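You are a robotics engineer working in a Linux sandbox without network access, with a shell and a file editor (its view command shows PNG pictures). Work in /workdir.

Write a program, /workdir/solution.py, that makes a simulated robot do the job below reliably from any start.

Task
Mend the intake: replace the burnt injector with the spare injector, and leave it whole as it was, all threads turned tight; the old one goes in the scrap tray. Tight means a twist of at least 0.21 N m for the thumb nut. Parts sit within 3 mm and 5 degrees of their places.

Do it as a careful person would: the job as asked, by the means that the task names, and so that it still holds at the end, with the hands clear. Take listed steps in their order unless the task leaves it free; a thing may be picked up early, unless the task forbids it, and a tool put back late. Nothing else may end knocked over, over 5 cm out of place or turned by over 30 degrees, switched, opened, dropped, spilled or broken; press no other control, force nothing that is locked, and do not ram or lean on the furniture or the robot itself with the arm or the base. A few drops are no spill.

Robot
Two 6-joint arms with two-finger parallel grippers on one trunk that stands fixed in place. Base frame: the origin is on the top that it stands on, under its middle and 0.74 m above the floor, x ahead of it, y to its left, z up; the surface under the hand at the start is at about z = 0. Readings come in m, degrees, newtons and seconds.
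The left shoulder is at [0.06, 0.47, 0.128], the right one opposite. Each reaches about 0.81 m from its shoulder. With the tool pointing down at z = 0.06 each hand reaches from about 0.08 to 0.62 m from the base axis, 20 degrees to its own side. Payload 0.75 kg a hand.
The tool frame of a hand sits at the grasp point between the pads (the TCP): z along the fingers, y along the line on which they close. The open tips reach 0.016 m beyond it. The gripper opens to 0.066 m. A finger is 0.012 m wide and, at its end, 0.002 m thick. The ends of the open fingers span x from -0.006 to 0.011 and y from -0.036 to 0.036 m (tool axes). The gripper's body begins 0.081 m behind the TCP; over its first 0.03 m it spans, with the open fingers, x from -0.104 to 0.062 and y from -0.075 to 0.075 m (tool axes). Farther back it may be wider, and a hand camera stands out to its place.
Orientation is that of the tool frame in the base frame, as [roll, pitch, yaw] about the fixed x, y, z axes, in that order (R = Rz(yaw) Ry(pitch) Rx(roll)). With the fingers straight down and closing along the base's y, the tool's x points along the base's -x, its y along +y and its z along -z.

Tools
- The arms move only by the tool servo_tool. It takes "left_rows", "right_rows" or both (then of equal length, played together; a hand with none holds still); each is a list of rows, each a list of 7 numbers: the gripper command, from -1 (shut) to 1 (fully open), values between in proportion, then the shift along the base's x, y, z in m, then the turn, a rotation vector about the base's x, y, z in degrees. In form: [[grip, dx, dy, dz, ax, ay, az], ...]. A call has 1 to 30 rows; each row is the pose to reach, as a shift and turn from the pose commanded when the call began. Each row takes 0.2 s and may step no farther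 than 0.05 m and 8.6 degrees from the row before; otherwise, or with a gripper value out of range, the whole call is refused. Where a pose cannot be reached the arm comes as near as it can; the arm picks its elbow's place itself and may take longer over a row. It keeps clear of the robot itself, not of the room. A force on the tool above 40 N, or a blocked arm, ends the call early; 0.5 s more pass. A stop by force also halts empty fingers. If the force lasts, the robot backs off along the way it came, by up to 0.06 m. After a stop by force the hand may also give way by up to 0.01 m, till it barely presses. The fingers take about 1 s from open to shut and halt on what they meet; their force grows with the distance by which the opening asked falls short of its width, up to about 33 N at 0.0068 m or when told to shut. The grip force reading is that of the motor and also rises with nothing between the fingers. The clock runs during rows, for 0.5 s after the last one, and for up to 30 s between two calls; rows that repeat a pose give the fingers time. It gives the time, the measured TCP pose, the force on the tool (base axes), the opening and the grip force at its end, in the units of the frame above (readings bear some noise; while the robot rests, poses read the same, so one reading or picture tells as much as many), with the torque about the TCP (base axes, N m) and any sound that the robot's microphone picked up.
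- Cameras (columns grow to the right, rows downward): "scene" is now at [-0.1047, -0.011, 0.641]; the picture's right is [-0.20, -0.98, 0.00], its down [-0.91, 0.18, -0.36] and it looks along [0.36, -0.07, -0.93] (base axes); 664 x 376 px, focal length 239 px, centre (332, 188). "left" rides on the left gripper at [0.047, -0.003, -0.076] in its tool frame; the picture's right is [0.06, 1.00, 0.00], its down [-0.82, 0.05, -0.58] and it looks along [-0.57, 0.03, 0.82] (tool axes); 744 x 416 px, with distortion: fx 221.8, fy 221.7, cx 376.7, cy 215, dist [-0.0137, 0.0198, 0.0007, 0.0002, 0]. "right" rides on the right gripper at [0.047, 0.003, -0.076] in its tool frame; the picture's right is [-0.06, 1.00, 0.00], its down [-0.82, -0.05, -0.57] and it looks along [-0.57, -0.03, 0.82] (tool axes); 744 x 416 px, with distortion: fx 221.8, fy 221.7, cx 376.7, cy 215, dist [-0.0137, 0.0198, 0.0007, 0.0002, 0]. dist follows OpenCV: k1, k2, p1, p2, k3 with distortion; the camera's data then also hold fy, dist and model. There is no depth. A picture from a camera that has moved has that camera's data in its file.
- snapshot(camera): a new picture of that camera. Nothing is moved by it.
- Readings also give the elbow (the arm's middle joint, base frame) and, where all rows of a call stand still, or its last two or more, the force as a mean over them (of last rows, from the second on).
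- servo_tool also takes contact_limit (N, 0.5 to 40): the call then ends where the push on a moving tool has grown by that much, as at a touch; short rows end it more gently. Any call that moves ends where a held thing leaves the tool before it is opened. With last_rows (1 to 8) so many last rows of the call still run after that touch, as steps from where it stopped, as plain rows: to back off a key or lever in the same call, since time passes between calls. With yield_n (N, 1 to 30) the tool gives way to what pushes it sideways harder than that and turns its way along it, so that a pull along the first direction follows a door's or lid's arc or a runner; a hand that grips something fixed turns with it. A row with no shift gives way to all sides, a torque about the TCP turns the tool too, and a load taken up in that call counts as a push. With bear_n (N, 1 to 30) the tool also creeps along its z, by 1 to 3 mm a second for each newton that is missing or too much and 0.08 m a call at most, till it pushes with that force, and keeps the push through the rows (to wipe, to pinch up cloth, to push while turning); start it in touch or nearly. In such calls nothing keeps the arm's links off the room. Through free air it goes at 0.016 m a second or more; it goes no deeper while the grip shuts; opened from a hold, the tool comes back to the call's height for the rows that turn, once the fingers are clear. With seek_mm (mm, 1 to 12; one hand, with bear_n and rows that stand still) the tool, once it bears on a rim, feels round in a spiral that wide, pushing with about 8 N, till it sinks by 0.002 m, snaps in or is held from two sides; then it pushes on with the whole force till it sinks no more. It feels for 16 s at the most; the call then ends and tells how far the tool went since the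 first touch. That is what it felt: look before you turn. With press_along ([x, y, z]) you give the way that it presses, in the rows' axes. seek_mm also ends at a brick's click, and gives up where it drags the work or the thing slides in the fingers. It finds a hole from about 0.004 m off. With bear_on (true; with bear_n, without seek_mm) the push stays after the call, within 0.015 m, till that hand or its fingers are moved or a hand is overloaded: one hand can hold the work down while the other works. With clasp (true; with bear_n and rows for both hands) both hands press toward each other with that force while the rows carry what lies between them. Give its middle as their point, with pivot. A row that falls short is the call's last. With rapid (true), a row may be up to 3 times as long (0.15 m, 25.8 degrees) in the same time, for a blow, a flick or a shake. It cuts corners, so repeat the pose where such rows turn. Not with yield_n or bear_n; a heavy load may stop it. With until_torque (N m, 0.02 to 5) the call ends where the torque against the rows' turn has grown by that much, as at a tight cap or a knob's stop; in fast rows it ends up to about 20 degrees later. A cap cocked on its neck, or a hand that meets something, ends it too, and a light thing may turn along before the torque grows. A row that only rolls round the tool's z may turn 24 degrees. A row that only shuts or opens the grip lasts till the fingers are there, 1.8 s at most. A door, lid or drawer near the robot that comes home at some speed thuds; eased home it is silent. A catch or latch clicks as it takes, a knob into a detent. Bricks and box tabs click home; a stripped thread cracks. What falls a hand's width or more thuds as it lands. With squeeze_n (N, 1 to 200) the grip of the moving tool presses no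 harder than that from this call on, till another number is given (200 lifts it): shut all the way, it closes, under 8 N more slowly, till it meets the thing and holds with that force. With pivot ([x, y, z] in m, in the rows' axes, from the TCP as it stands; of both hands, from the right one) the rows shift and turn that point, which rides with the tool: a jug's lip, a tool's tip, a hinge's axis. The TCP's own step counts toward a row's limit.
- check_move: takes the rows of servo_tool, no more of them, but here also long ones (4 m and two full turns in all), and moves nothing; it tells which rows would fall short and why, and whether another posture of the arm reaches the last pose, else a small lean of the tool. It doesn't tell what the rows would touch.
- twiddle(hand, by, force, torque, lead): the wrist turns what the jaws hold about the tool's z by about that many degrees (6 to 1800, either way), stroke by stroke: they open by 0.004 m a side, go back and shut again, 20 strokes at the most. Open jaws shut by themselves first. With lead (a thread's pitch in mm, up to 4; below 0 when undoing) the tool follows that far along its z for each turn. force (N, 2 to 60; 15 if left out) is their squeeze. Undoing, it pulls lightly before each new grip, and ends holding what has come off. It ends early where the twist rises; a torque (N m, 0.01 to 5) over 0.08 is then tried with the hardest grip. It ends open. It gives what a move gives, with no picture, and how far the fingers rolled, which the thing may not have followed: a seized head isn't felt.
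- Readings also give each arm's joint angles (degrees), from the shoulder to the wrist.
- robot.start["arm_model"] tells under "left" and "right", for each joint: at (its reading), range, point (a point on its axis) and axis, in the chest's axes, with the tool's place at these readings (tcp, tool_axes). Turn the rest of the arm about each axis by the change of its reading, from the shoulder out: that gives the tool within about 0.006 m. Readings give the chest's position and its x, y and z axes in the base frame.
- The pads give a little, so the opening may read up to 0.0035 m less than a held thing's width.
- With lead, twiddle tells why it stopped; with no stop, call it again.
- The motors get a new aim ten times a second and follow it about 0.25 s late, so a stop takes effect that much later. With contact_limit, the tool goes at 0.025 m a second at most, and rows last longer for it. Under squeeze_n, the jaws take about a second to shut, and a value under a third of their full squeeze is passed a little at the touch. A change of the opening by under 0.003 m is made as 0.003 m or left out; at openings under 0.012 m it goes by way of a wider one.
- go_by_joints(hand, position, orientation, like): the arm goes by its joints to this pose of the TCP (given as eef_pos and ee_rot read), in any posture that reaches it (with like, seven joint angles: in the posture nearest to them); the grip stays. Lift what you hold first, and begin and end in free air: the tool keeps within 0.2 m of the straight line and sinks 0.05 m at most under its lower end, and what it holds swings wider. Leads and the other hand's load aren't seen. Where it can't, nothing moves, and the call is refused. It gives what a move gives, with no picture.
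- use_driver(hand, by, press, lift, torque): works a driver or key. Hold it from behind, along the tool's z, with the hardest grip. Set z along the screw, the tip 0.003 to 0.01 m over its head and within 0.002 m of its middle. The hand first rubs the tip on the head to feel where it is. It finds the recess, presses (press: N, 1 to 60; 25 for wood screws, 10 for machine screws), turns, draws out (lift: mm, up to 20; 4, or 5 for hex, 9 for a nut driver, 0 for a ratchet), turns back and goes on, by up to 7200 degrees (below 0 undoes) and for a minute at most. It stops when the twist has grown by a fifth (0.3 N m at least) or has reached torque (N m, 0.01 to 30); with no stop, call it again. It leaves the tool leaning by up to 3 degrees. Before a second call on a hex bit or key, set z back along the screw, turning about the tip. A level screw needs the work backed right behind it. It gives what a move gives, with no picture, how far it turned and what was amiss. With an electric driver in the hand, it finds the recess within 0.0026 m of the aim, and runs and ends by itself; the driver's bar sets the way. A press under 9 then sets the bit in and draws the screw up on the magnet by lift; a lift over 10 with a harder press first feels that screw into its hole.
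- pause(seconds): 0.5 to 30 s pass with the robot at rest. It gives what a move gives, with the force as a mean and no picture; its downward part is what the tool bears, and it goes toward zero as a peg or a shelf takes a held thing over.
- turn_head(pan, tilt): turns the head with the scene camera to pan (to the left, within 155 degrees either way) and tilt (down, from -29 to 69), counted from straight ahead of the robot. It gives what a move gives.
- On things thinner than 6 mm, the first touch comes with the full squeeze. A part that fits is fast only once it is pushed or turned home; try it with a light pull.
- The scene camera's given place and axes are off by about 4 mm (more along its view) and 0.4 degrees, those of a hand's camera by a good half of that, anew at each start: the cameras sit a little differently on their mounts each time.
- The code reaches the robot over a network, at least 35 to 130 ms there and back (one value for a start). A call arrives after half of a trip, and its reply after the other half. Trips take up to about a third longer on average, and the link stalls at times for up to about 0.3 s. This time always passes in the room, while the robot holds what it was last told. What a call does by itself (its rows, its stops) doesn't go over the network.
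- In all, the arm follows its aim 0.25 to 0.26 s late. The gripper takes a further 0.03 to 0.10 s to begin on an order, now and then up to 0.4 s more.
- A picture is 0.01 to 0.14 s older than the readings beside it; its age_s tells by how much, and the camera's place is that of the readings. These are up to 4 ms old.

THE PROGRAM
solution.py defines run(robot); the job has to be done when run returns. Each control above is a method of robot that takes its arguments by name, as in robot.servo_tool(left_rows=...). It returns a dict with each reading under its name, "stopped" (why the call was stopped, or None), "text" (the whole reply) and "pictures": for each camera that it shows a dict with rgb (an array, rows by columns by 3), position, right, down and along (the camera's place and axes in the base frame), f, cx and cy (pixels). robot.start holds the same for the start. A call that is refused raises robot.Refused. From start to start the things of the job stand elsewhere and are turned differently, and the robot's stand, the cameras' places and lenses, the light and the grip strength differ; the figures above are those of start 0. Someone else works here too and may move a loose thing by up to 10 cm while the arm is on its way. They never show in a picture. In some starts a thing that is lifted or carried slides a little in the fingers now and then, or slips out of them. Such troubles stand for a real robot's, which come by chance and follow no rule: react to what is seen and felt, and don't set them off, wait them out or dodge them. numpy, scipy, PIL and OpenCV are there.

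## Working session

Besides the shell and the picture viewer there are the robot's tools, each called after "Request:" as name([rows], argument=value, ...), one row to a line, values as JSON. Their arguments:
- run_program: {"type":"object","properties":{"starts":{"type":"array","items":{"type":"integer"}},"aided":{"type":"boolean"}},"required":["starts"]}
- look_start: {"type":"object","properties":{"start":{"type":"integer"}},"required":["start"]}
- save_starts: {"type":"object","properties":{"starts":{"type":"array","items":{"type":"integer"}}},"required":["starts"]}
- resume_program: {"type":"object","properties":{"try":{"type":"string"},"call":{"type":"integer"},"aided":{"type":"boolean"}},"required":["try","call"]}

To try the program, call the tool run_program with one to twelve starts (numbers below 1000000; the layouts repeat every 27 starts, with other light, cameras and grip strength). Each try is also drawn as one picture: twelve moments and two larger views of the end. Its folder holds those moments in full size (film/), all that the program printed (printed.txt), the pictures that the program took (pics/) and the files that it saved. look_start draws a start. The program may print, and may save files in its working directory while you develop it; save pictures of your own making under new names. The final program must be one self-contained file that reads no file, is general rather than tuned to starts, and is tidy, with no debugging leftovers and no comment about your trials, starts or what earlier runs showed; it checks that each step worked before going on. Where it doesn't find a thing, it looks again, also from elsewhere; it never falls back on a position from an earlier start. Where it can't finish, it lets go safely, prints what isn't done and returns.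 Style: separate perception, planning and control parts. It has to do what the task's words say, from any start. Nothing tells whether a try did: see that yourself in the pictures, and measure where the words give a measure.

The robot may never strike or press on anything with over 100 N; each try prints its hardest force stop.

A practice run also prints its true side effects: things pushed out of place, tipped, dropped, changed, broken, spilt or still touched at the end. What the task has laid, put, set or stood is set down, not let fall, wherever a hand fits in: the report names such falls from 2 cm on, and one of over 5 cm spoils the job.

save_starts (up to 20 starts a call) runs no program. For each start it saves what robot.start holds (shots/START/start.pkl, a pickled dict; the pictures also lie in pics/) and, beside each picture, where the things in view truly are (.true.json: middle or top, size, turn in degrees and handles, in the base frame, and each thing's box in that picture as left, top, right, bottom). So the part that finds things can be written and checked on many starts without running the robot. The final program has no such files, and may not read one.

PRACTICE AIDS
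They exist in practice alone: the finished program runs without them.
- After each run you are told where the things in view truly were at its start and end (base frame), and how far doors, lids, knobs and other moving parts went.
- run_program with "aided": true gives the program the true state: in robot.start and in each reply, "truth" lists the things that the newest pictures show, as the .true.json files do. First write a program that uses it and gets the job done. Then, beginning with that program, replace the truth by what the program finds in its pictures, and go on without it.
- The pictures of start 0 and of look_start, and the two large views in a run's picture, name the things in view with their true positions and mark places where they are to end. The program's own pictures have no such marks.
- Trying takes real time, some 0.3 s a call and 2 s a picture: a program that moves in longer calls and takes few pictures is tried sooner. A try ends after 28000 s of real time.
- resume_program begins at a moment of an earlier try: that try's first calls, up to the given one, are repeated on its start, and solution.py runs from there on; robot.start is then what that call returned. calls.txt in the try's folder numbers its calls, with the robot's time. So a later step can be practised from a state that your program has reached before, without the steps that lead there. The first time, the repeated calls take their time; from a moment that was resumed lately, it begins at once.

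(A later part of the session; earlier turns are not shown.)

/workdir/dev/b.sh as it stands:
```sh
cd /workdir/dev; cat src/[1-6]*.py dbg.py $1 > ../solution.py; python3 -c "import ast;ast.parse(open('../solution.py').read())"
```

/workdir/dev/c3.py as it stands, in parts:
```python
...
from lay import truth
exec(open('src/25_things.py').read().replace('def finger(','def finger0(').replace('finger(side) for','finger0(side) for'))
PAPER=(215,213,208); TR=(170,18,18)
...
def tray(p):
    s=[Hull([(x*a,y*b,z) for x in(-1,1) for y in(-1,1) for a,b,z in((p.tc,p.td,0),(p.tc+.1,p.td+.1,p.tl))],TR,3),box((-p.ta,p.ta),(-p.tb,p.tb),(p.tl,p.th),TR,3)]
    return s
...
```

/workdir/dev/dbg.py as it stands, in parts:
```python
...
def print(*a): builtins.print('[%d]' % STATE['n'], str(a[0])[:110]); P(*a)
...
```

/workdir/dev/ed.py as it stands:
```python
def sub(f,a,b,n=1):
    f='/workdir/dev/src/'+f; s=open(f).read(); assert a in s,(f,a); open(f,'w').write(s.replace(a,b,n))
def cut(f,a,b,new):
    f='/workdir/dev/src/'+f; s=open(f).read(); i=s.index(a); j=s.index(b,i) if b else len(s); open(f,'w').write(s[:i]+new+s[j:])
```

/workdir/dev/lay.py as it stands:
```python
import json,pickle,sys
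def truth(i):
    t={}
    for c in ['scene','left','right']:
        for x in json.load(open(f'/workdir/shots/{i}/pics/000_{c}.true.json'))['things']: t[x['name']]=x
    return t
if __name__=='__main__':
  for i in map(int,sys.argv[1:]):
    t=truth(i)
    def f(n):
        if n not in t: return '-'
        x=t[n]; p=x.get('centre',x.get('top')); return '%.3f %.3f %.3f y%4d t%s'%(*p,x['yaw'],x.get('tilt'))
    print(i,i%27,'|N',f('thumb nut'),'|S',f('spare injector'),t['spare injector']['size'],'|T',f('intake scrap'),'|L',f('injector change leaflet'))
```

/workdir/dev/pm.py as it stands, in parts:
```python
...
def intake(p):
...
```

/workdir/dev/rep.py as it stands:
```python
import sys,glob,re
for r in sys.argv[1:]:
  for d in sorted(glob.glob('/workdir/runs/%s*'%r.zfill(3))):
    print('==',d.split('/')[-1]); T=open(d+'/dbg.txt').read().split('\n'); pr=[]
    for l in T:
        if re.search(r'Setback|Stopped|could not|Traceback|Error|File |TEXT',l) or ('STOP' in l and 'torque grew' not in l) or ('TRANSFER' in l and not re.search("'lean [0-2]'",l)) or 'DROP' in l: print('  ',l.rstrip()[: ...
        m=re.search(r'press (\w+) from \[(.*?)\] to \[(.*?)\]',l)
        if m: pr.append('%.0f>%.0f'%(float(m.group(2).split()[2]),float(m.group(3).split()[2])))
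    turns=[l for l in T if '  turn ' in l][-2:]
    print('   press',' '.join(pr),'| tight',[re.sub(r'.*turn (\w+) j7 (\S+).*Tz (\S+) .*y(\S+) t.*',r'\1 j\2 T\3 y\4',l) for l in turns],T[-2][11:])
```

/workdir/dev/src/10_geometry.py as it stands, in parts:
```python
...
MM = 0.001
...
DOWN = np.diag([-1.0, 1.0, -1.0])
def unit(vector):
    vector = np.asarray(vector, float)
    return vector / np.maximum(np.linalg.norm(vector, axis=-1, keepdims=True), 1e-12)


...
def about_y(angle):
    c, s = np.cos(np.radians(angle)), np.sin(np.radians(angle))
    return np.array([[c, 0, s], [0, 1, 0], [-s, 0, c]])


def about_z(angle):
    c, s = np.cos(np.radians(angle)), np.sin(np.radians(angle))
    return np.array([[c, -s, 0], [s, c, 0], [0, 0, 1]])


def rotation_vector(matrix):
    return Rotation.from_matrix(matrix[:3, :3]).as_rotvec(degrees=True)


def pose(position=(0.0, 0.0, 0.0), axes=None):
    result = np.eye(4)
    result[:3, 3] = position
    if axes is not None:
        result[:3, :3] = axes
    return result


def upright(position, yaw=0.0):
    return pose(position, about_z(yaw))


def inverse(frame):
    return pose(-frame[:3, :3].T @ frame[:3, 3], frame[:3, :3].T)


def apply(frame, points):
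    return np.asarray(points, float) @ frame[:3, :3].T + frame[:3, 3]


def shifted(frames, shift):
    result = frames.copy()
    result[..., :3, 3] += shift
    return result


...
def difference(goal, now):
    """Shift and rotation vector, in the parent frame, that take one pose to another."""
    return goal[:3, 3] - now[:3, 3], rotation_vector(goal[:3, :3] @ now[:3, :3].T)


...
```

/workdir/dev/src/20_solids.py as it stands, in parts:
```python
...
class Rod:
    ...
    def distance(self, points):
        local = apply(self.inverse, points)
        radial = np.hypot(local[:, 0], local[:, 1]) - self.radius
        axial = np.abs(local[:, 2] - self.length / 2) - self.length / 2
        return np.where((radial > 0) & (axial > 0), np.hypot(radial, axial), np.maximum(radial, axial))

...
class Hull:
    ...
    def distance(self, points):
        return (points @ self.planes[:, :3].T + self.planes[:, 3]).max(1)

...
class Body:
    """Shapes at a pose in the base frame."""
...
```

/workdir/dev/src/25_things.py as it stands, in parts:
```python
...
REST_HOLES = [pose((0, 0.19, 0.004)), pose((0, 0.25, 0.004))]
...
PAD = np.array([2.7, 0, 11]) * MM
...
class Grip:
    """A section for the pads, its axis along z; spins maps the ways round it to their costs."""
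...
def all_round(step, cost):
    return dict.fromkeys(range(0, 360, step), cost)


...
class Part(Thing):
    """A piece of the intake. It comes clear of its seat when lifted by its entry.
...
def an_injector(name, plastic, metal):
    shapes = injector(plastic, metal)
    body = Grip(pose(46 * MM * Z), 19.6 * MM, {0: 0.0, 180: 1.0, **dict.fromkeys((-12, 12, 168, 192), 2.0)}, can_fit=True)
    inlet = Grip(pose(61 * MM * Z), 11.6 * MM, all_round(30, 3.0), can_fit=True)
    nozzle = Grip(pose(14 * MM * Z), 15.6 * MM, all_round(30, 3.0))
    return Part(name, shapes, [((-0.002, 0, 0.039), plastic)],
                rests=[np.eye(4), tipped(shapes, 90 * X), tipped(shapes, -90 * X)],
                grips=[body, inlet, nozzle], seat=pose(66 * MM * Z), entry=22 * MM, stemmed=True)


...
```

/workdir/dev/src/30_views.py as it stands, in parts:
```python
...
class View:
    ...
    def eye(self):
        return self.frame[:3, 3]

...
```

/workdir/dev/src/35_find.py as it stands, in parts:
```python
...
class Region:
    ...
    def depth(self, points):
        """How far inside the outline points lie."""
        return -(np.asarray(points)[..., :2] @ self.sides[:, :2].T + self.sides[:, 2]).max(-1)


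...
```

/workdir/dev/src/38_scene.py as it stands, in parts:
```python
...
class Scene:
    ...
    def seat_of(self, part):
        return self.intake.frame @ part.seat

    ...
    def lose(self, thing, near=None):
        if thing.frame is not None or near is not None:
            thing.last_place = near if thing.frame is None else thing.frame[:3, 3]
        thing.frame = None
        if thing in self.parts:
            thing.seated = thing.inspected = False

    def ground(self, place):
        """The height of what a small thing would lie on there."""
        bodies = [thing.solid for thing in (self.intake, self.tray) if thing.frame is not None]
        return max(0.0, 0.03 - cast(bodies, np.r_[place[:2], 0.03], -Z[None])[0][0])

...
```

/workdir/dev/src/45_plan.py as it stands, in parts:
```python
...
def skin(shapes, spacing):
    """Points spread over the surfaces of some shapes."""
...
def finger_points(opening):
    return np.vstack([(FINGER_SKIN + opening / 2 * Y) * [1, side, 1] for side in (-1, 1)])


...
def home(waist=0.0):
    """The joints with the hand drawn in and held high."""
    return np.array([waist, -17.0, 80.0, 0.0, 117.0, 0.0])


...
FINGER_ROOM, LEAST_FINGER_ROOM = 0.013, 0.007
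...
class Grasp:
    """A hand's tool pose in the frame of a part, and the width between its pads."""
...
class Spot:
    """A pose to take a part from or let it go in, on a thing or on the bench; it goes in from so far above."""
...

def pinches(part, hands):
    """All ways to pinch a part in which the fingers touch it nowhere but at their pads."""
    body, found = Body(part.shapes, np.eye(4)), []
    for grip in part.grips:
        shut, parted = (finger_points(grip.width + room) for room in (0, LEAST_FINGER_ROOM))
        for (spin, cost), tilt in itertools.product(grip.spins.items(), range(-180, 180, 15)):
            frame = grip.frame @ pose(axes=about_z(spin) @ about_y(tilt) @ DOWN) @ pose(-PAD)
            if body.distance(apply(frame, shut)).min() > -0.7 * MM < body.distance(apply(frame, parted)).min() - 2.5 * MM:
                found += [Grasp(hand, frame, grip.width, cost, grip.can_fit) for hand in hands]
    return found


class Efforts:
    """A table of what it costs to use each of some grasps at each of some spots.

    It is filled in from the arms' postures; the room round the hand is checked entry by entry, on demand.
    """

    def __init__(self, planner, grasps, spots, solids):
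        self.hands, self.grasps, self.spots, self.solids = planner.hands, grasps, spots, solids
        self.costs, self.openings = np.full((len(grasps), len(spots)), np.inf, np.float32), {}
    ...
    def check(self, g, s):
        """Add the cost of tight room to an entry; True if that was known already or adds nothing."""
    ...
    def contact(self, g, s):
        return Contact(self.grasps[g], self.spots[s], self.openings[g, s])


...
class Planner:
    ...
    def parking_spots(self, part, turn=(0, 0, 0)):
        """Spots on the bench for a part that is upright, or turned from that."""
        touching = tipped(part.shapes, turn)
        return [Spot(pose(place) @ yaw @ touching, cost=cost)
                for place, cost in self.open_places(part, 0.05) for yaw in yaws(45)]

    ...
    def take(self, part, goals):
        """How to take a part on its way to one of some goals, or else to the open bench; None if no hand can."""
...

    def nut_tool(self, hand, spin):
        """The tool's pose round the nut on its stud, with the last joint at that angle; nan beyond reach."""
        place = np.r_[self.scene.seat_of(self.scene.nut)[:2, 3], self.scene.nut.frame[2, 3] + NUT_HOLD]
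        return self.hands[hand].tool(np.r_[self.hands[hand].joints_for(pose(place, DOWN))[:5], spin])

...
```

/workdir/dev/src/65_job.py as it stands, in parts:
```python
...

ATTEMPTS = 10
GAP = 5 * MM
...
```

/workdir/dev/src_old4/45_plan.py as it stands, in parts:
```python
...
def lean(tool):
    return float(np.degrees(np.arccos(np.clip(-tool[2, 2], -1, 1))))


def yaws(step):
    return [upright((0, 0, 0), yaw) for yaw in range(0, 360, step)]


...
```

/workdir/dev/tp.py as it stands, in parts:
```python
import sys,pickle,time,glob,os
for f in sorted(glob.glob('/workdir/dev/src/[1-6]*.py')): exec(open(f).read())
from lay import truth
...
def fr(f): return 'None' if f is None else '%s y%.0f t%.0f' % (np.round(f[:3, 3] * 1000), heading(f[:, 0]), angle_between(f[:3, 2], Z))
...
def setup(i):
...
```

```bash
cd /workdir; f() { grep -v "look#\|  turn" runs/032_start$1/dbg.txt | awk -F'[][]' -v a=$2 -v b=$3 '{split($2,x," "); if (x[1]>=a && x[1]<=b) print}' | cut -c1-190; }; f 121 122 150 | grep -v "track burnt"; cat runs/032_start121/printed.txt | head -5; grep -h "burnt injector middle" /dev/null; cd dev; python3 tv.py 032_start121:burnt:28r,29r,30r,31r 032_start111:spare:33r,34r,34,35r
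```

```text
[123  228]   press True from [-0.3  0.5  5.2] to [-0.2  0.1 -1.5] F [ 1.   6.5 25.3]
[127  231]   track fuel cap 0.89 [-21.  240.   -0.7] y-178.7 t0.0 0.89/155 TRUE [-30. 246.  12.] y92.0 t0
[127  231] TRANSFER burnt injector ('left', 'lean 0', 'yaw -180', 0.0196, 0.013, 0.0) 0.1s
[131  240]   settle [ 1.8 -2.5 -0.3] [ 0.4 -0.2 -3.8]
[133  242]   settle [ 0.   0.7 -0. ]
[136  246]   settle [ 0.1 -1.1 -0.2] [-0.1  0.3 -1.7]
[137  247]   shut True 18.3 33.2 [ 36.5  97.7 121.5]
[138  250] SPOT [114.3 246.1   3.9] y-166.2 t0.0 lean 0   0.1s
[140  254]   inhand True 0.61/147 0.61/150 [-1.7  0.   0.7] [-0.2 -1.7  0. ] [112.3 249.   25.7] y-166.3 t1.5 TRUE [114. 252.  60.] y104.0 t1
[140  254]   track scrap tray 0.95 [118.9 252.3  -0.8] y74.0 t0.0 0.96/105 TRUE [111. 254.  23.] y74.0 t0
[142  256]   inhand True 0.61/150 0.61/150 [-0.7  0.1 -0. ] [-0.1 -0.8  0.1] [118.6 251.1   8.7] y-166.0 t1.1 TRUE [119. 255.  43.] y104.0 t2
[142  256]   track scrap tray 0.95 [119.4 252.2  -0.2] y73.9 t0.0 0.96/99 TRUE [111. 254.  23.] y74.0 t0
[143  258]   settle [ 0.  -0.5 -0. ] [ 0.4 -0.3 -0.8]
[146  260]   press True from [ 0.4 -0.3  4.2] to [-0.  -2.   0.5] F [-1.3  6.3 19.6]
[327] The intake is mended.
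```

View /tmp/g.png

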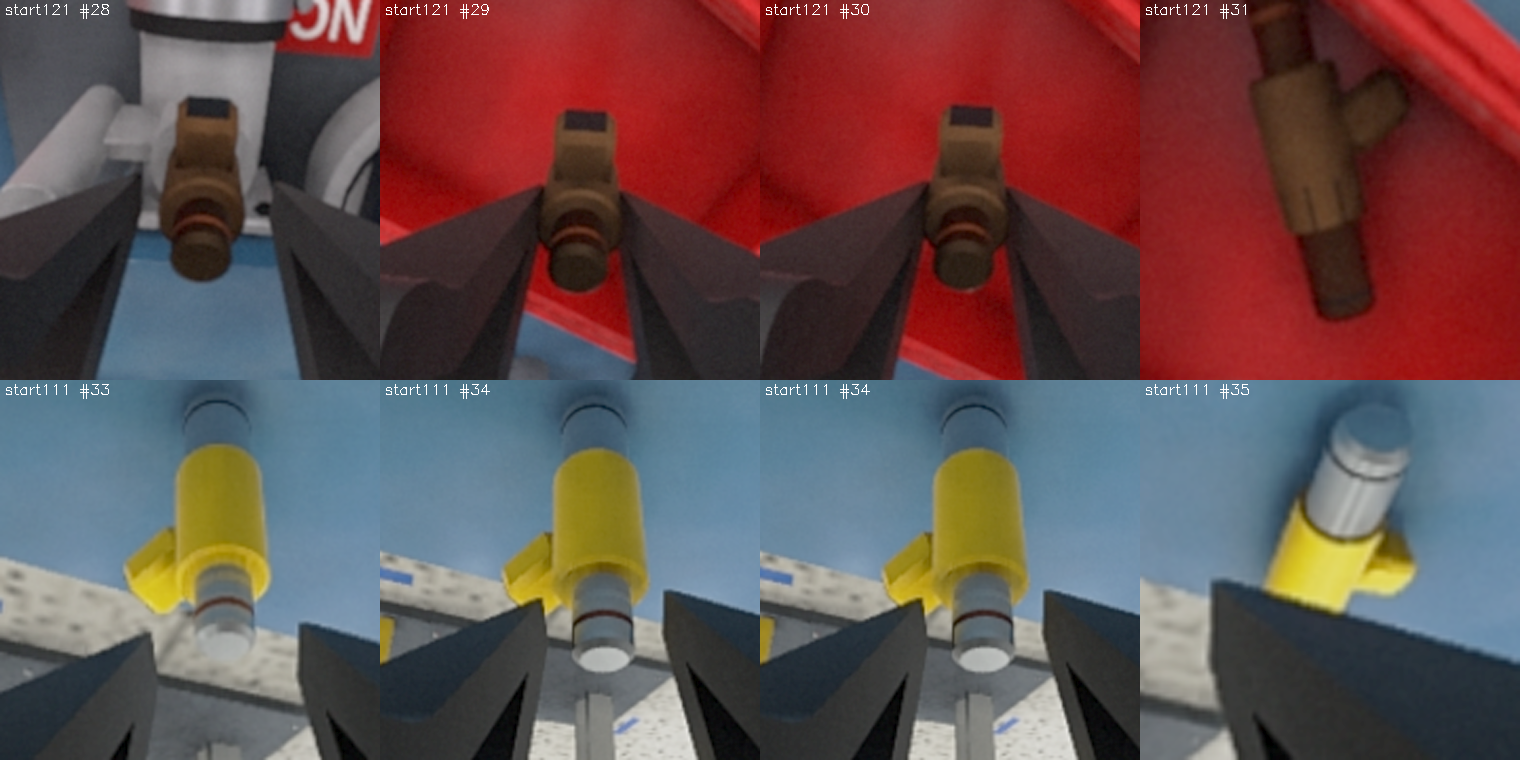

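```bash
cd /workdir/dev; cat > /tmp/e.py <<'E'
import sys; sys.path.insert(0,'/workdir/dev')
from ed import *
cut('25_things.py','    body = Grip(pose(46','    return Part(name, shapes','''    body = Grip(pose(46 * MM * Z), 19.6 * MM, {0: 0.0, 180: 1.0, -12: 2.0, 12: 2.0, 168: 2.0, 192: 2.0}, can_fit=True)
    inlet = Grip(pose(63 * MM * Z), 11.6 * MM, all_round(30, 3.0), can_fit=True)
    nozzle = Grip(pose(11 * MM * Z), 15.6 * MM, all_round(30, 3.0))
''')
cut('45_plan.py','def pinches(','class Efforts','''def pinches(part, hands):
    """All ways to pinch a part in which the fingers touch it nowhere but at their pads; near misses cost more."""
    body, found = Body(part.shapes, np.eye(4)), []
    for grip in part.grips:
        shut, parted = (finger_points(grip.width + room) for room in (0, LEAST_FINGER_ROOM))
        slips = np.multiply.outer((0, -3 * MM, 3 * MM), grip.frame[:3, 2])
        for (spin, cost), tilt in itertools.product(grip.spins.items(), range(-180, 180, 15)):
            frame = grip.frame @ pose(axes=about_z(spin) @ about_y(tilt) @ DOWN) @ pose(-PAD)
            clear = [body.distance(apply(frame, shut) + slip).min() > -0.7 * MM for slip in slips]
            if clear[0] and body.distance(apply(frame, parted)).min() > 1.8 * MM:
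                found += [Grasp(hand, frame, grip.width, cost + 3 * (not all(clear)), grip.can_fit) for hand in hands]
    return found


''')
sub('65_job.py','ATTEMPTS = 10','ATTEMPTS = 16')
sub('45_plan.py','''    def nut_tool(self''','''    def shove(self, part):
        """A contact behind a part, and a shift of the fingertips that pushes it toward the open; or None."""
        solids, middle, points = self.scene.solids(part), part.body.middle, skin(part.shapes, 5 * MM)
        points, begins, ends = apply(part.frame, points), [], []
        for way, stroke in itertools.product((yaw[:3, 0] for yaw in yaws(30)), (0.02, 0.04, 0.06)):
            swept = np.vstack([points + share * stroke * way for share in (0.3, 0.6, 1.0)])
            if min(body.distance(swept[swept[:, 2] > middle[2] - 5 * MM]).min() for body in solids) > -2 * MM:
                goal = middle + stroke * way + np.multiply.outer((0.02, 0.08, 0.14), Z)
                room = np.min([body.distance(goal) for body in solids], axis=0).clip(0, 0.06).sum()
                line = middle - np.multiply.outer(np.arange(0, 0.06, MM), way)
                rear = line[np.flatnonzero(part.body.distance(line) < 7 * MM)[-1]]
                begins.append(Spot(pose(rear - 9 * MM * way)))
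                ends.append(Spot(pose(rear + stroke * way), cost=-150 * room))
        tips = [Grasp(hand, yaw @ pose(axes=about_y(tilt) @ about_z(spin) @ DOWN) @ pose(-PAD), 0.0)
                for hand, yaw, tilt, spin in itertools.product(self.hands, yaws(30), (0, 15, 30, 45), range(0, 360, 30))
                if tilt or not spin]
        first, last = Efforts(self, tips, begins, [*solids, part.body]), Efforts(self, tips, ends, solids)
        while np.any(first.costs + last.costs < np.inf):
            g, s = np.unravel_index(np.argmin(first.costs + last.costs), first.costs.shape)
            if first.check(g, s) and last.check(g, s):
                return first.contact(g, s), difference(ends[s].frame, begins[s].frame)[0]
        return None

    def nut_tool(self''')
E
python3 /tmp/e.py; cat > ts.py <<'E'
from tp import *
name=sys.argv[1]; rng=np.random.default_rng(int(sys.argv[2])); N=none=fixed=0; M={}
for n in range(int(sys.argv[3])):
    i=int(rng.integers(27))
    if i not in M: M[i]=setup(i); M[i].keep=M[i].scene.spare.frame
    m=M[i]; sc,pl=m.scene,m.planner; part=getattr(sc,name); pl.postures=lambda:{h:home() for h in pl.hands}
    sc.nut.frame=sc.intake.frame@REST_HOLES[1]; sc.burnt.frame=sc.tray.frame@pose((0,0,.004)); sc.cap.frame=sc.seat_of(sc.cap) if name=='nut' else None
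    sc.spare.frame=sc.seat_of(sc.spare) if name in('nut','cap') else None
    sc.lose(part)
    while True:
        place=sc.intake.frame[:3,3]+np.r_[rng.normal(size=2)*.07,0]; k=int(rng.integers(1,len(part.rests)))
        f=upright(place+sc.ground(place)*Z,rng.uniform(0,360))@part.rests[k]; pts=apply(f,skin(part.shapes,.005))
        if sc.bench.depth(place)>0.02 and min(b.distance(pts).min() for b in sc.solids())>-.001 and sc.ground(place)<.013: break
    part.frame=f; N+=1; goals=lambda:pl.parking_spots(part,rotation_vector(part.frame))
    if pl.take(part,goals()): continue
    none+=1; out=[i,name,fr(inverse(sc.intake.frame)@f)]
    for _ in range(3):
        t0=time.time(); r=pl.shove(part)
        if r is None: out.append('NO PUSH %.0fs'%(time.time()-t0)); break
        out.append('push %s lean %.0f %.0fs'%(np.round(r[1]*1000),lean(r[0].grasp.frame),time.time()-t0))
        part.frame=shifted(part.frame,r[1]-.009*unit(r[1])); 
        if pl.take(part,goals()): fixed+=1; out.append('OK'); break
    print(*out,flush=True)
print(name,N,'none',none,'fixed',fixed)
E
export OMP_NUM_THREADS=1; (timeout 550 python3 ts.py spare 1 40 > /tmp/a.txt 2>&1 & timeout 550 python3 ts.py nut 2 40 > /tmp/b.txt 2>&1; wait); cat /tmp/a.txt /tmp/b.txt | cut -c1-200
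```

```text
Traceback (most recent call last):
  File "/workdir/dev/ts.py", line 5, in <module>
    if i not in M: M[i]=setup(i); M[i].keep=M[i].scene.spare.frame
                        ~~~~~^^^
  File "/workdir/dev/tp.py", line 13, in setup
    else: sc.find(v,sc.leaflet)
          ~~~~~~~^^^^^^^^^^^^^^
  File "<string>", line 78, in find
TypeError: 'View' object is not iterable
22 nut [-37. -29.  19.] y33 t73 push [ 60. -35.   0.] lean 30 32s OK
Traceback (most recent call last):
  File "/workdir/dev/ts.py", line 5, in <module>
    if i not in M: M[i]=setup(i); M[i].keep=M[i].scene.spare.frame
                        ~~~~~^^^
  File "/workdir/dev/tp.py", line 13, in setup
    else: sc.find(v,sc.leaflet)
          ~~~~~~~^^^^^^^^^^^^^^
  File "<string>", line 78, in find
TypeError: 'View' object is not iterable
```

```bash
cd /workdir/dev; sed -i 's/sc.find(v,/sc.find([v],/g' tp.py; export OMP_NUM_THREADS=1; (timeout 560 python3 ts.py spare 1 60 > /tmp/a.txt 2>&1 & timeout 560 python3 ts.py nut 2 60 > /tmp/b.txt 2>&1; wait); cat /tmp/a.txt /tmp/b.txt | cut -c1-200
```

```text
6 spare [-98.  -2.  10.] y21 t90 NO PUSH 20s
spare 60 none 1 fixed 0
22 nut [-37. -29.  19.] y33 t73 push [ 60. -35.   0.] lean 30 34s OK
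10 nut [ 81. 134.  14.] y151 t90 push [-14.  25.   0.] lean 30 60s push [-25.  14.   0.] lean 30 54s NO PUSH 42s
nut 60 none 2 fixed 1
```

```bash
cd /workdir/dev; python3 - <<'E'
from ed import *
cut('45_plan.py','    def shove(self','    def nut_tool(self','')
E
OMP_NUM_THREADS=1 python3 tp.py 3 5 23 10 | cut -c1-150; (echo "MIS_PARTS=['fuel cap','thumb nut','burnt injector','spare injector']; MIS_PHASES=['near','lift','lift']"; cat mis.py) > /tmp/x.py; sh b.sh /tmp/x.py
```

```text
3 [380.  50.   0.] y180 t0 Strokes(hand='left', tight_end=np.int64(-160), loose_end=np.int64(160)) 388
    thumb nut       left  w28+13 lean  0 yaw   60 -> [460. 200.   0.] y0 t0 lean  0  routes 3/218 3/195 0.7+0.6+0.2s
    fuel cap        left  w22+13 lean  0 yaw  -90 -> [260. 280.   0.] y180 t0 lean  0  routes 3/198 3/181 0.8+0.9+0.5s
    burnt injector  left  w20+13 lean  0 yaw  180 -> [392. 319.   4.] y-142 t0 lean  0  routes 3/178 3/206 0.1+0.1+0.4s
    spare injector  right w12+13 lean 30 yaw   27 -> [380.  50.  66.] y180 t0 lean 30  routes 3/369 3/182 0.4+0.4+0.2s
    fuel cap        left  w22+13 lean  0 yaw  -90 -> [380.  50. 121.] y180 t0 lean  0  routes 3/369 3/181 0.0+0.0+0.4s
    thumb nut       left  w28+13 lean  0 yaw  -60 -> [380.  86. 134.] y180 t0 lean  0  routes 3/183 3/195 0.0+0.0+0.3s
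5 [ 380. -150.    0.] y180 t0 Strokes(hand='right', tight_end=np.int64(160), loose_end=np.int64(-160)) 260
    thumb nut       right w28+13 lean  0 yaw  180 -> [ 460. -280.    0.] y0 t0 lean  0  routes 3/218 3/195 0.3+0.3+0.3s
    fuel cap        right w22+13 lean  0 yaw   90 -> [ 460. -360.    0.] y135 t0 lean  0  routes 3/198 3/181 0.4+0.4+0.3s
    burnt injector  right w12+13 lean 30 yaw   60 -> [380.   0.   0.] y180 t0 lean 30 STOP routes 3/188 3/244 1.9+0.4+0.3s
    burnt injector  left  w20+13 lean  0 yaw  180 -> [404. 162.   4.] y-169 t0 lean  0  routes 3/369 3/131 0.1+0.1+0.3s
    spare injector  right w20+13 lean  0 yaw    9 -> [ 380. -150.   66.] y180 t0 lean  0  routes 3/369 3/165 0.0+0.0+0.2s
    fuel cap        right w22+13 lean  0 yaw   45 -> [ 380. -150.  121.] y180 t0 lean  0  routes 3/163 3/181 0.0+0.0+0.3s
    thumb nut       right w28+13 lean  0 yaw   60 -> [ 380. -114.  134.] y-0 t0 lean  0  routes 3/183 3/195 0.0+0.0+0.4s
23 [120. 100.   0.] y0 t0 Strokes(hand='left', tight_end=np.int64(-160), loose_end=np.int64(160)) 469
    thumb nut       left  w28+13 lean  0 yaw   30 -> [260. 120.   0.] y-45 t0 lean  0  routes 3/218 3/195 1.2+0.8+0.2s
    fuel cap        left  w22+13 lean  0 yaw  -90 -> [260. 280.   0.] y45 t0 lean  0  routes 3/198 3/181 1.3+1.1+0.3s
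    burnt injector  left  w20+13 lean 15 yaw   -0 -> [  33. -155.    4.] y-85 t0 lean 15  routes 3/176 3/206 0.5+0.1+0.4s
    spare injector  left  w12+13 lean 30 yaw  -44 -> [300. 360.   0.] y-45 t0 lean 60 STOP routes 3/100 3/91 0.5+0.4+0.3s
    spare injector  left  w20+13 lean  0 yaw  -45 -> [120. 100.  66.] y0 t0 lean  0  routes 3/116 3/165 0.0+0.0+0.3s
    fuel cap        left  w22+13 lean  0 yaw  -45 -> [120. 100. 121.] y0 t0 lean  0  routes 3/163 3/181 0.0+0.0+0.3s
    thumb nut       left  w28+13 lean  0 yaw  -75 -> [120.  64. 134.] y180 t0 lean  0  routes 3/183 3/195 0.0+0.0+0.2s
10 [ 30. 100.   0.] y180 t0 Strokes(hand='left', tight_end=np.int64(-160), loose_end=np.int64(160)) 239
    thumb nut       left  w28+13 lean  0 yaw   30 -> [-20. 240.   0.] y-90 t0 lean  0  routes 3/218 3/195 0.2+0.2+0.3s
    fuel cap        left  w22+13 lean  0 yaw  -90 -> [180. 120.   0.] y-135 t0 lean  0  routes 3/198 3/181 0.3+0.3+0.4s
    burnt injector  left  w20+13 lean  0 yaw  180 -> [118. 255.   4.] y-153 t0 lean  0  routes 3/212 3/206 0.1+0.1+0.7s
    spare injector  left  w20+13 lean  0 yaw    3 -> [ 30. 100.  66.] y180 t0 lean  0  routes 3/112 3/165 0.0+0.0+0.3s
    fuel cap        left  w22+13 lean  0 yaw  -45 -> [ 30. 100. 121.] y180 t0 lean  0  routes 3/202 3/181 0.0+0.0+0.4s
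    thumb nut       left  w28+13 lean  0 yaw  -90 -> [ 30. 136. 134.] y180 t0 lean  0  routes 3/183 3/195 0.0+0.0+0.4s
```

Request:
run_program(starts=[135,136,137,138,140,142,144,145,147,148,152,158], aided=true)

```text
start 135: the program ran to its end; ended at 503 s after 339 calls; force stops 0; side effects: none; picture: runs/033_start135/film.png
truly, at the start (base frame, m): spare injector middle [0.078, 0.173, 0.034], turned 44.0 degrees; fuel cap middle [0.12, 0.045, 0.133], turned -90.0 degrees; thumb nut middle [0.12, 0.014, 0.143], turned -90.0 degrees; burnt injector middle [0.113, 0.05, 0.1], turned -90.0 degrees; intake scrap top [0.122, -0.172, 0.004], turned -54.0 degrees; injector change leaflet middle [0.347, 0.034, 0.133], turned -90.0 degrees
truly, at the end (base frame, m): spare injector middle [0.113, 0.05, 0.1], turned -90.0 degrees; fuel cap middle [0.12, 0.044, 0.133], turned -90.0 degrees; thumb nut middle [0.12, 0.014, 0.143], turned -72.0 degrees; burnt injector middle [0.114, -0.173, 0.038], turned -84.0 degrees; intake scrap top [0.122, -0.172, 0.004], turned -54.0 degrees
[225] DROP thumb nut carry 2 lift row 3/7
[228] Setback while trying to fit the thumb nut: the part slipped out of the fingers.
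[336] The intake is mended.

start 136: the program ran to its end; ended at 647 s after 404 calls; force stops 0; side effects: none; picture: runs/033_start136/film.png
truly, at the start (base frame, m): spare injector middle [0.192, 0.141, 0.034], turned 30.0 degrees; fuel cap middle [0.12, 0.045, 0.133], turned -90.0 degrees; thumb nut middle [0.12, 0.014, 0.143], turned -90.0 degrees; burnt injector middle [0.113, 0.05, 0.1], turned -90.0 degrees; intake scrap top [0.219, -0.203, 0.004], turned -96.0 degrees; injector change leaflet middle [0.383, 0.138, 0.133], turned -75.0 degrees; scrap tray middle [0.219, -0.203, 0.023], turned -96.0 degrees
truly, at the end (base frame, m): spare injector middle [0.113, 0.05, 0.1], turned -90.0 degrees; fuel cap middle [0.12, 0.044, 0.133], turned -89.0 degrees; thumb nut middle [0.12, 0.014, 0.143], turned -56.0 degrees; burnt injector middle [0.213, -0.197, 0.038], turned -126.0 degrees; intake scrap top [0.219, -0.203, 0.004], turned -96.0 degrees
[160] DROP spare injector carry 1 near row 15/19
[163] Setback while trying to fit the spare injector: the part slipped out of the fingers.
[193] Setback while trying to fit the spare injector: the part slipped out of the fingers.
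[401] The intake is mended.

start 137: the program ran to its end; ended at 512 s after 345 calls; force stops 0; side effects: none; picture: runs/033_start137/film.png
truly, at the start (base frame, m): spare injector middle [0.061, 0.229, 0.034], turned -28.0 degrees; fuel cap middle [0.12, -0.055, 0.133], turned -90.0 degrees; thumb nut middle [0.12, -0.086, 0.143], turned -90.0 degrees; burnt injector middle [0.113, -0.05, 0.1], turned -90.0 degrees; intake scrap top [0.024, -0.244, 0.004], turned -51.0 degrees; injector change leaflet middle [0.385, -0.115, 0.133], turned -96.0 degrees
truly, at the end (base frame, m): spare injector middle [0.113, -0.05, 0.1], turned -89.0 degrees; fuel cap middle [0.12, -0.056, 0.133], turned -89.0 degrees; thumb nut middle [0.12, -0.086, 0.143], turned -81.0 degrees; burnt injector middle [0.016, -0.245, 0.038], turned -80.0 degrees; intake scrap top [0.024, -0.244, 0.004], turned -51.0 degrees
[119] DROP fuel cap carry 1 lift row 7/8
[122] Setback while trying to set the fuel cap aside: the part slipped out of the fingers.
[342] The intake is mended.

start 138: the program ran to its end; ended at 599 s after 402 calls; force stops 0; side effects: none; picture: runs/033_start138/film.png
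truly, at the start (base frame, m): spare injector middle [0.534, -0.063, 0.034], turned 57.0 degrees; fuel cap middle [0.38, 0.055, 0.133], turned 90.0 degrees; thumb nut middle [0.38, 0.086, 0.143], turned 90.0 degrees; burnt injector middle [0.387, 0.05, 0.1], turned 90.0 degrees; intake scrap top [0.392, 0.319, 0.004], turned 98.0 degrees; scrap tray middle [0.392, 0.319, 0.023], turned 98.0 degrees; injector change leaflet middle [0.177, -0.042, 0.133], turned 90.0 degrees
truly, at the end (base frame, m): spare injector middle [0.387, 0.05, 0.1], turned 90.0 degrees; fuel cap middle [0.38, 0.056, 0.133], turned 90.0 degrees; thumb nut middle [0.38, 0.086, 0.143], turned 64.0 degrees; burnt injector middle [0.4, 0.324, 0.038], turned 129.0 degrees; intake scrap top [0.392, 0.319, 0.004], turned 98.0 degrees; scrap tray middle [0.392, 0.319, 0.023], turned 98.0 degrees
[111] DROP thumb nut carry 1 near row 4/10
[114] Setback while trying to set the thumb nut aside: the part slipped out of the fingers.
[399] The intake is mended.

start 140: the program ran to its end; ended at 669 s after 425 calls; force stops 0; side effects: none; picture: runs/033_start140/film.png
truly, at the start (base frame, m): spare injector middle [0.346, -0.319, 0.034], turned 99.0 degrees; fuel cap middle [0.38, -0.145, 0.133], turned 90.0 degrees; thumb nut middle [0.38, -0.114, 0.143], turned 90.0 degrees; burnt injector middle [0.387, -0.15, 0.1], turned 90.0 degrees; intake scrap top [0.404, 0.162, 0.004], turned 101.0 degrees; injector change leaflet middle [0.194, -0.148, 0.133], turned 87.0 degrees
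truly, at the end (base frame, m): spare injector middle [0.387, -0.15, 0.1], turned 89.0 degrees; fuel cap middle [0.38, -0.145, 0.133], turned 91.0 degrees; thumb nut middle [0.38, -0.114, 0.143], turned -114.0 degrees; burnt injector middle [0.411, 0.155, 0.038], turned 44.0 degrees; intake scrap top [0.404, 0.162, 0.004], turned 101.0 degrees; injector change leaflet middle [0.194, -0.148, 0.133], turned 87.0 degrees
[91] DROP thumb nut carry 1 lift row 3/7
[94] Setback while trying to undo the thumb nut: the part slipped out of the fingers.
[111] Setback while trying to set the thumb nut aside: the part slipped out of the fingers.
[171] Setback while trying to put the burnt injector in the tray: the place is out of reach.
[190] Setback while trying to put the burnt injector in the tray: the tray isn't where it was.
[291] Setback while trying to fit the thumb nut: the part won't go down.
[422] The intake is mended.

start 142: the program ran to its end; ended at 606 s after 409 calls; force stops 0; side effects: none; picture: runs/033_start142/film.png
truly, at the start (base frame, m): spare injector middle [0.136, 0.142, 0.034], turned -102.0 degrees; fuel cap middle [0.12, 0.045, 0.133], turned -90.0 degrees; thumb nut middle [0.12, 0.014, 0.143], turned -90.0 degrees; burnt injector middle [0.113, 0.05, 0.1], turned -90.0 degrees; intake scrap top [0.103, -0.255, 0.004], turned -58.0 degrees; injector change leaflet middle [0.342, -0.073, 0.133], turned -97.0 degrees; scrap tray middle [0.103, -0.255, 0.023], turned -58.0 degrees
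truly, at the end (base frame, m): spare injector middle [0.113, 0.05, 0.1], turned -90.0 degrees; fuel cap middle [0.12, 0.044, 0.133], turned -90.0 degrees; thumb nut middle [0.12, 0.014, 0.143], turned -53.0 degrees; burnt injector middle [0.094, -0.255, 0.038], turned -89.0 degrees; intake scrap top [0.103, -0.255, 0.004], turned -58.0 degrees
[163] DROP spare injector carry 1 lift row 7/10
[166] Setback while trying to fit the spare injector: the part slipped out of the fingers.
[282] Setback while trying to fit the thumb nut: the part slipped out of the fingers.
[406] The intake is mended.

start 144: the program ran to its end; ended at 658 s after 393 calls; force stops 0; side effects: none; picture: runs/033_start144/film.png
truly, at the start (base frame, m): spare injector middle [0.148, 0.172, 0.034], turned 131.0 degrees; fuel cap middle [0.12, 0.045, 0.133], turned -90.0 degrees; thumb nut middle [0.12, 0.014, 0.143], turned -90.0 degrees; burnt injector middle [0.113, 0.05, 0.1], turned -90.0 degrees; intake scrap top [0.169, -0.175, 0.004], turned -87.0 degrees; injector change leaflet middle [0.403, 0.099, 0.133], turned -96.0 degrees; scrap tray middle [0.169, -0.175, 0.023], turned -87.0 degrees
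truly, at the end (base frame, m): spare injector middle [0.113, 0.05, 0.1], turned -90.0 degrees; fuel cap middle [0.12, 0.044, 0.133], turned -90.0 degrees; thumb nut middle [0.12, 0.014, 0.143], turned -26.0 degrees; burnt injector middle [0.171, -0.17, 0.038], turned 153.0 degrees; intake scrap top [0.169, -0.175, 0.004], turned -87.0 degrees
[130] DROP burnt injector carry 1 near row 3/17
[133] Setback while trying to put the burnt injector in the tray: the part slipped out of the fingers.
[243] Setback while trying to fit the thumb nut: the thumb nut isn't where it was.
[390] The intake is mended.

start 145: the program ran to its end; ended at 542 s after 357 calls; force stops 0; side effects: none; picture: runs/033_start145/film.png
truly, at the start (base frame, m): spare injector middle [0.188, 0.04, 0.034], turned -87.0 degrees; fuel cap middle [0.03, 0.105, 0.133], turned 90.0 degrees; thumb nut middle [0.03, 0.136, 0.143], turned 90.0 degrees; burnt injector middle [0.037, 0.1, 0.1], turned 90.0 degrees; intake scrap top [0.118, 0.255, 0.004], turned 87.0 degrees; scrap tray middle [0.118, 0.255, 0.023], turned 87.0 degrees
truly, at the end (base frame, m): spare injector middle [0.037, 0.1, 0.1], turned 90.0 degrees; fuel cap middle [0.03, 0.105, 0.133], turned 90.0 degrees; thumb nut middle [0.03, 0.136, 0.143], turned 125.0 degrees; burnt injector middle [0.127, 0.259, 0.038], turned 116.0 degrees; intake scrap top [0.118, 0.254, 0.004], turned 87.0 degrees; scrap tray middle [0.118, 0.254, 0.023], turned 87.0 degrees
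[211] DROP thumb nut carry 2 lift row 3/7
[214] Setback while trying to fit the thumb nut: the part slipped out of the fingers.
[354] The intake is mended.

start 147: the program ran to its end; ended at 518 s after 342 calls; force stops 0; side effects: none; picture: runs/033_start147/film.png
truly, at the start (base frame, m): spare injector middle [0.162, 0.151, 0.034], turned 35.0 degrees; fuel cap middle [0.12, 0.045, 0.133], turned -90.0 degrees; thumb nut middle [0.12, 0.014, 0.143], turned -90.0 degrees; burnt injector middle [0.113, 0.05, 0.1], turned -90.0 degrees; intake scrap top [0.22, -0.219, 0.004], turned -88.0 degrees; injector change leaflet middle [0.329, 0.158, 0.133], turned -98.0 degrees; scrap tray middle [0.22, -0.219, 0.023], turned -88.0 degrees
truly, at the end (base frame, m): spare injector middle [0.113, 0.05, 0.1], turned -90.0 degrees; fuel cap middle [0.12, 0.044, 0.133], turned -90.0 degrees; thumb nut middle [0.12, 0.014, 0.143], turned -76.0 degrees; burnt injector middle [0.213, -0.215, 0.038], turned -117.0 degrees; intake scrap top [0.22, -0.219, 0.004], turned -88.0 degrees; injector change leaflet middle [0.329, 0.158, 0.133], turned -98.0 degrees; scrap tray middle [0.22, -0.219, 0.023], turned -88.0 degrees
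[113] DROP fuel cap carry 1 lift row 6/8
[116] Setback while trying to set the fuel cap aside: the part slipped out of the fingers.
[339] The intake is mended.

start 148: the program ran to its end; ended at 675 s after 416 calls; force stops 0; side effects: none; picture: runs/033_start148/film.png
truly, at the start (base frame, m): spare injector middle [0.093, 0.036, 0.034], turned -63.0 degrees; fuel cap middle [0.03, 0.105, 0.133], turned 90.0 degrees; thumb nut middle [0.03, 0.136, 0.143], turned 90.0 degrees; burnt injector middle [0.037, 0.1, 0.1], turned 90.0 degrees; intake scrap top [0.111, 0.254, 0.004], turned 74.0 degrees; scrap tray middle [0.111, 0.254, 0.023], turned 74.0 degrees
truly, at the end (base frame, m): spare injector middle [0.037, 0.1, 0.1], turned 90.0 degrees; fuel cap middle [0.03, 0.106, 0.133], turned 91.0 degrees; thumb nut middle [0.03, 0.136, 0.143], turned 127.0 degrees; burnt injector middle [0.12, 0.258, 0.038], turned 104.0 degrees; intake scrap top [0.111, 0.254, 0.004], turned 74.0 degrees
[85] DROP thumb nut carry 1 lift row 3/7
[88] Setback while trying to undo the thumb nut: the part slipped out of the fingers.
[240] Setback while trying to fit the thumb nut: the thumb nut isn't where it was.
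[413] The intake is mended.

start 152: the program ran to its end; ended at 521 s after 346 calls; force stops 0; side effects: none; picture: runs/033_start152/film.png
truly, at the start (base frame, m): spare injector middle [0.201, 0.042, 0.034], turned -152.0 degrees; fuel cap middle [0.12, 0.045, 0.133], turned -90.0 degrees; thumb nut middle [0.12, 0.014, 0.143], turned -90.0 degrees; burnt injector middle [0.113, 0.05, 0.1], turned -90.0 degrees; intake scrap top [0.114, -0.141, 0.004], turned -80.0 degrees; injector change leaflet middle [0.385, -0.055, 0.133], turned -97.0 degrees; scrap tray middle [0.114, -0.141, 0.023], turned -80.0 degrees
truly, at the end (base frame, m): spare injector middle [0.113, 0.05, 0.1], turned -90.0 degrees; fuel cap middle [0.12, 0.044, 0.133], turned -90.0 degrees; thumb nut middle [0.12, 0.014, 0.143], turned -99.0 degrees; burnt injector middle [0.106, -0.142, 0.038], turned -80.0 degrees; intake scrap top [0.114, -0.141, 0.004], turned -80.0 degrees
[198] DROP fuel cap carry 2 lift row 5/8
[201] Setback while trying to fit the fuel cap: the part slipped out of the fingers.
[343] The intake is mended.

start 158: the program ran to its end; ended at 630 s after 416 calls; force stops 0; side effects: none; picture: runs/033_start158/film.png
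truly, at the start (base frame, m): spare injector middle [0.168, 0.196, 0.009], turned 47.0 degrees; fuel cap middle [0.12, 0.095, 0.133], turned -90.0 degrees; thumb nut middle [0.12, 0.064, 0.143], turned -90.0 degrees; burnt injector middle [0.113, 0.1, 0.1], turned -90.0 degrees; intake scrap top [0.044, -0.171, 0.004], turned -55.0 degrees
truly, at the end (base frame, m): spare injector middle [0.113, 0.1, 0.1], turned -90.0 degrees; fuel cap middle [0.12, 0.094, 0.133], turned -90.0 degrees; thumb nut middle [0.12, 0.064, 0.143], turned -92.0 degrees; burnt injector middle [0.042, -0.178, 0.038], turned -25.0 degrees; intake scrap top [0.044, -0.171, 0.004], turned -55.0 degrees
[132] Setback while trying to put the burnt injector in the tray: the part slipped out of the fingers.
[193] DROP spare injector carry 1 lift row 8/9
[196] Setback while trying to fit the spare injector: the part slipped out of the fingers.
[413] The intake is mended.
```

```bash
cd /workdir; python3 dev/rep.py 33 | grep "press\|==" | paste - - | sed 's/press.*| tight//' | cut -c1-130; f() { grep -v "look#\|  turn\|settle" runs/033_start$1/dbg.txt | awk -F'[][]' -v a=$2 -v b=$3 '{split($2,x," "); if (x[1]>=a && x[1]<=b) print}' | cut -c1-190; }; f 140 145 200 | grep -v "track burnt"; f 140 278 312 | cut -c1-170
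```

```text
== 033_start135	    ['True j-131 T-0.31 y-71.0', 'True j-6 T-0.04 y-72.0'] cpu 78 s, looks 64
== 033_start136	    ['True j-112 T-0.23 y-57.0', 'True j-2 T-0.44 y-57.0'] cpu 134 s, looks 84
== 033_start137	    ['True j117 T-0.3 y-74.0', 'True j55 T-0.04 y-81.0'] cpu 73 s, looks 59
== 033_start138	    ['True j-116 T-0.41 y67.0', 'True j-27 T-0.01 y64.0'] cpu 95 s, looks 71
== 033_start140	    ['False j59 T0.45 y-113.0', 'True j2 T-0.42 y-114.0'] cpu 132 s, looks 88
== 033_start142	    ['True j-112 T-0.1 y-41.0', 'True j-14 T-0.1 y-53.0'] cpu 98 s, looks 77
== 033_start144	    ['True j-116 T-0.31 y-24.0', 'True j-21 T0.01 y-26.0'] cpu 128 s, looks 80
== 033_start145	    ['True j-99 T-0.2 y125.0', 'True j-8 T-0.12 y125.0'] cpu 87 s, looks 71
== 033_start147	    ['True j-101 T-0.19 y-74.0', 'True j-11 T-0.04 y-76.0'] cpu 78 s, looks 64
== 033_start148	    ['True j-98 T-0.15 y141.0', 'True j-35 T-0.12 y127.0'] cpu 117 s, looks 80
== 033_start152	    ['True j145 T-0.31 y-98.0', 'True j17 T-0.04 y-99.0'] cpu 75 s, looks 63
== 033_start158	    ['True j-119 T-0.17 y-92.0', 'True j-2 T-0.25 y-92.0'] cpu 125 s, looks 89
[151  280]   shut True 10.4 33.2 [ 358.8 -153.2  138.1]
[152  283] SPOT [380.   0.   0.] y180.0 t0.0 lean 30 STOPOVER  0.6s
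[154  288]   inhand True 0.61/154 0.63/153 [-0.7 -0.   0.1] [ 0.5 -1.2  1. ] [376.9   4.1  17.9] y179.2 t1.4 TRUE [417.  -2.  51.] y81.0 t1
[156  289]   inhand True 0.62/152 0.62/155 [-0.   0.  -0.2] [ 0.1 -0.4  0.3] [378.7   0.1   5.3] y179.7 t0.2 TRUE [419.  -5.  38.] y82.0 t1
[160  293]   press True from [-0.6  0.2  4.3] to [1.7 1.9 0.8] F [0.3 0.7 7.7]
[164  296] TRANSFER burnt injector ('left', 'lean 0', 'yaw 180', 0.0196, 0.013, 0.0) 0.1s
[171  314] Setback while trying to put the burnt injector in the tray: the place is out of reach.
[172  314]   find#37 burnt injector 0.79 x1 [381.9  -0.1  -0.6] y178.2 t0.0  TRUE [422.  -3.  34.] y82.0 t0
[175  320]   find#38 burnt injector 0.78 x1 [382.6  -2.   -0.9] y176.1 t0.0  TRUE [422.  -3.  34.] y82.0 t0
[175  320] TRANSFER burnt injector ('left', 'lean 15', 'yaw -4', 0.0196, 0.013, 1.0) 0.1s
[187  335]   shut True 18.0 32.7 [383.7  -2.   60.2]
[188  338] SPOT [412.9 167.2   4.1] y161.5 t0.0 lean 15   0.1s
[190  341]   inhand True 0.42/138 0.44/143 [ 4.5 -0.1 -3.1] [0.5 4.3 0.5] [418.1 168.3  44.5] y160.9 t1.9 TRUE [474. 162.  78.] y68.0 t4
[190  341]   track scrap tray 0.0 [412.9 167.2   0.1] y101.5 t0.0 0.24/93 TRUE [406. 162.  27.] y101.0 t5
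[190  341] Setback while trying to put the burnt injector in the tray: the tray isn't where it was.
[191  341]   inhand True 0.52/139 0.52/141 [-0.1 -0.   0.1] [0.1 0.1 0.1] [418.2 168.   44.5] y160.9 t2.0 TRUE [474. 162.  78.] y68.0 t4
[191  341]   find#43 scrap tray 0.65 x1 [358.9 159.7  -0. ] y106.2 t0.0  TRUE [405. 162.   9.] y101.0 tNone
[191  341] SPOT [358.9 159.7   4. ] y136.2 t0.0 lean 20   0.1s
[193  345]   inhand True 0.52/140 0.53/139 [ 0.1 -0.1  0. ] [ 0.1  0.2 -0. ] [351.4 163.9   9.3] y135.9 t2.5 TRUE [405. 160.  43.] y44.0 t4
[193  345]   track scrap tray 0.9 [356.3 160.3  -1.1] y106.2 t0.0 0.91/98 TRUE [404. 162.  23.] y101.0 t0
[195  347]   inhand True 0.54/137 0.54/139 [0.  0.  0.1] [-0.   0.1  0. ] [356.3 160.6   8.7] y136.3 t0.2 TRUE [409. 157.  43.] y44.0 t2
[195  347]   track scrap tray 0.87 [356.4 160.4  -1.4] y106.2 t0.0 0.88/98 TRUE [404. 162.  23.] y101.0 t0
[198  350]   press True from [0.  0.2 6. ] to [ 1.8 -1.7  1.3] F [0.1 0.6 8.8]
[278  461]   shut True 27.4 32.9 [ 399.6 -198.1   34.5]
[279  463] SPOT [ 356.5 -115.1  134.5] y95.4 t0.0 lean 15   0.0s
[281  468]   inhand True 0.73/52 0.77/49 [-1.7  0.   1. ] [ 0.  -2.3 -0.2] [ 352.4 -116.2  152.6] y95.7 t2.8 TRUE [ 373. -113.  172.] y-18.0 t22
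[283  469]   inhand True 0.66/48 0.66/55 [0.1 0.  0.3] [ 0.   0.2 -0. ] [ 356.3 -114.4  141.9] y95.3 t0.2 TRUE [ 376. -112.  162.] y-18.0 t20
[290  476]   press False from [-0.3 -0.6 10.4] to [-1.9  2.8 -7. ] F [3.8 7.2 0.7]
[291  478] Setback while trying to fit the thumb nut: the part won't go down.
[291  478] SPOT [ 460. -280.    0.] y0.0 t0.0 lean 17 STOPOVER  1.0s
[293  484]   inhand True 0.70/54 0.76/54 [-1.3  0.1 -2.7] [ 0.2 -4.1 -0.7] [ 461.1 -279.4   23.1] y0.4 t4.2 TRUE [ 469. -286.   40.] y-113.0 t20
[295  485]   inhand True 0.78/53 0.80/54 [-0.3 -0.  -0. ] [-0.  0.  0.] [ 460.8 -279.8    4.6] y-0.1 t0.1 TRUE [ 469. -285.   21.] y-113.0 t17
[298  488]   press True from [0.8 0.3 4.6] to [0.1 0.2 0.3] F [-3.5 -1.3  9.6]
[302  492]   track thumb nut 0.73 [ 462.8 -273.5   -0.2] y0.1 t0.0 0.83/50 TRUE [ 471. -282.   16.] y-113.0 t0
[302  492] TRANSFER thumb nut ('right', 'lean 0', 'yaw 79', 0.028, 0.013, 0.0) 0.1s
[305  496]   track thumb nut 0.83 [ 462.5 -273.7   -0.5] y-11.0 t0.0 0.83/70 TRUE [ 471. -282.   16.] y-113.0 t0
[307  498]   track thumb nut 0.84 [ 463.6 -273.2    0.4] y-11.0 t0.0 0.84/76 TRUE [ 471. -282.   16.] y-113.0 t0
[310  501]   track thumb nut 0.9 [ 463.  -273.8    0.3] y-11.0 t0.0 0.90/77 TRUE [ 471. -282.   16.] y-113.0 t0
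```

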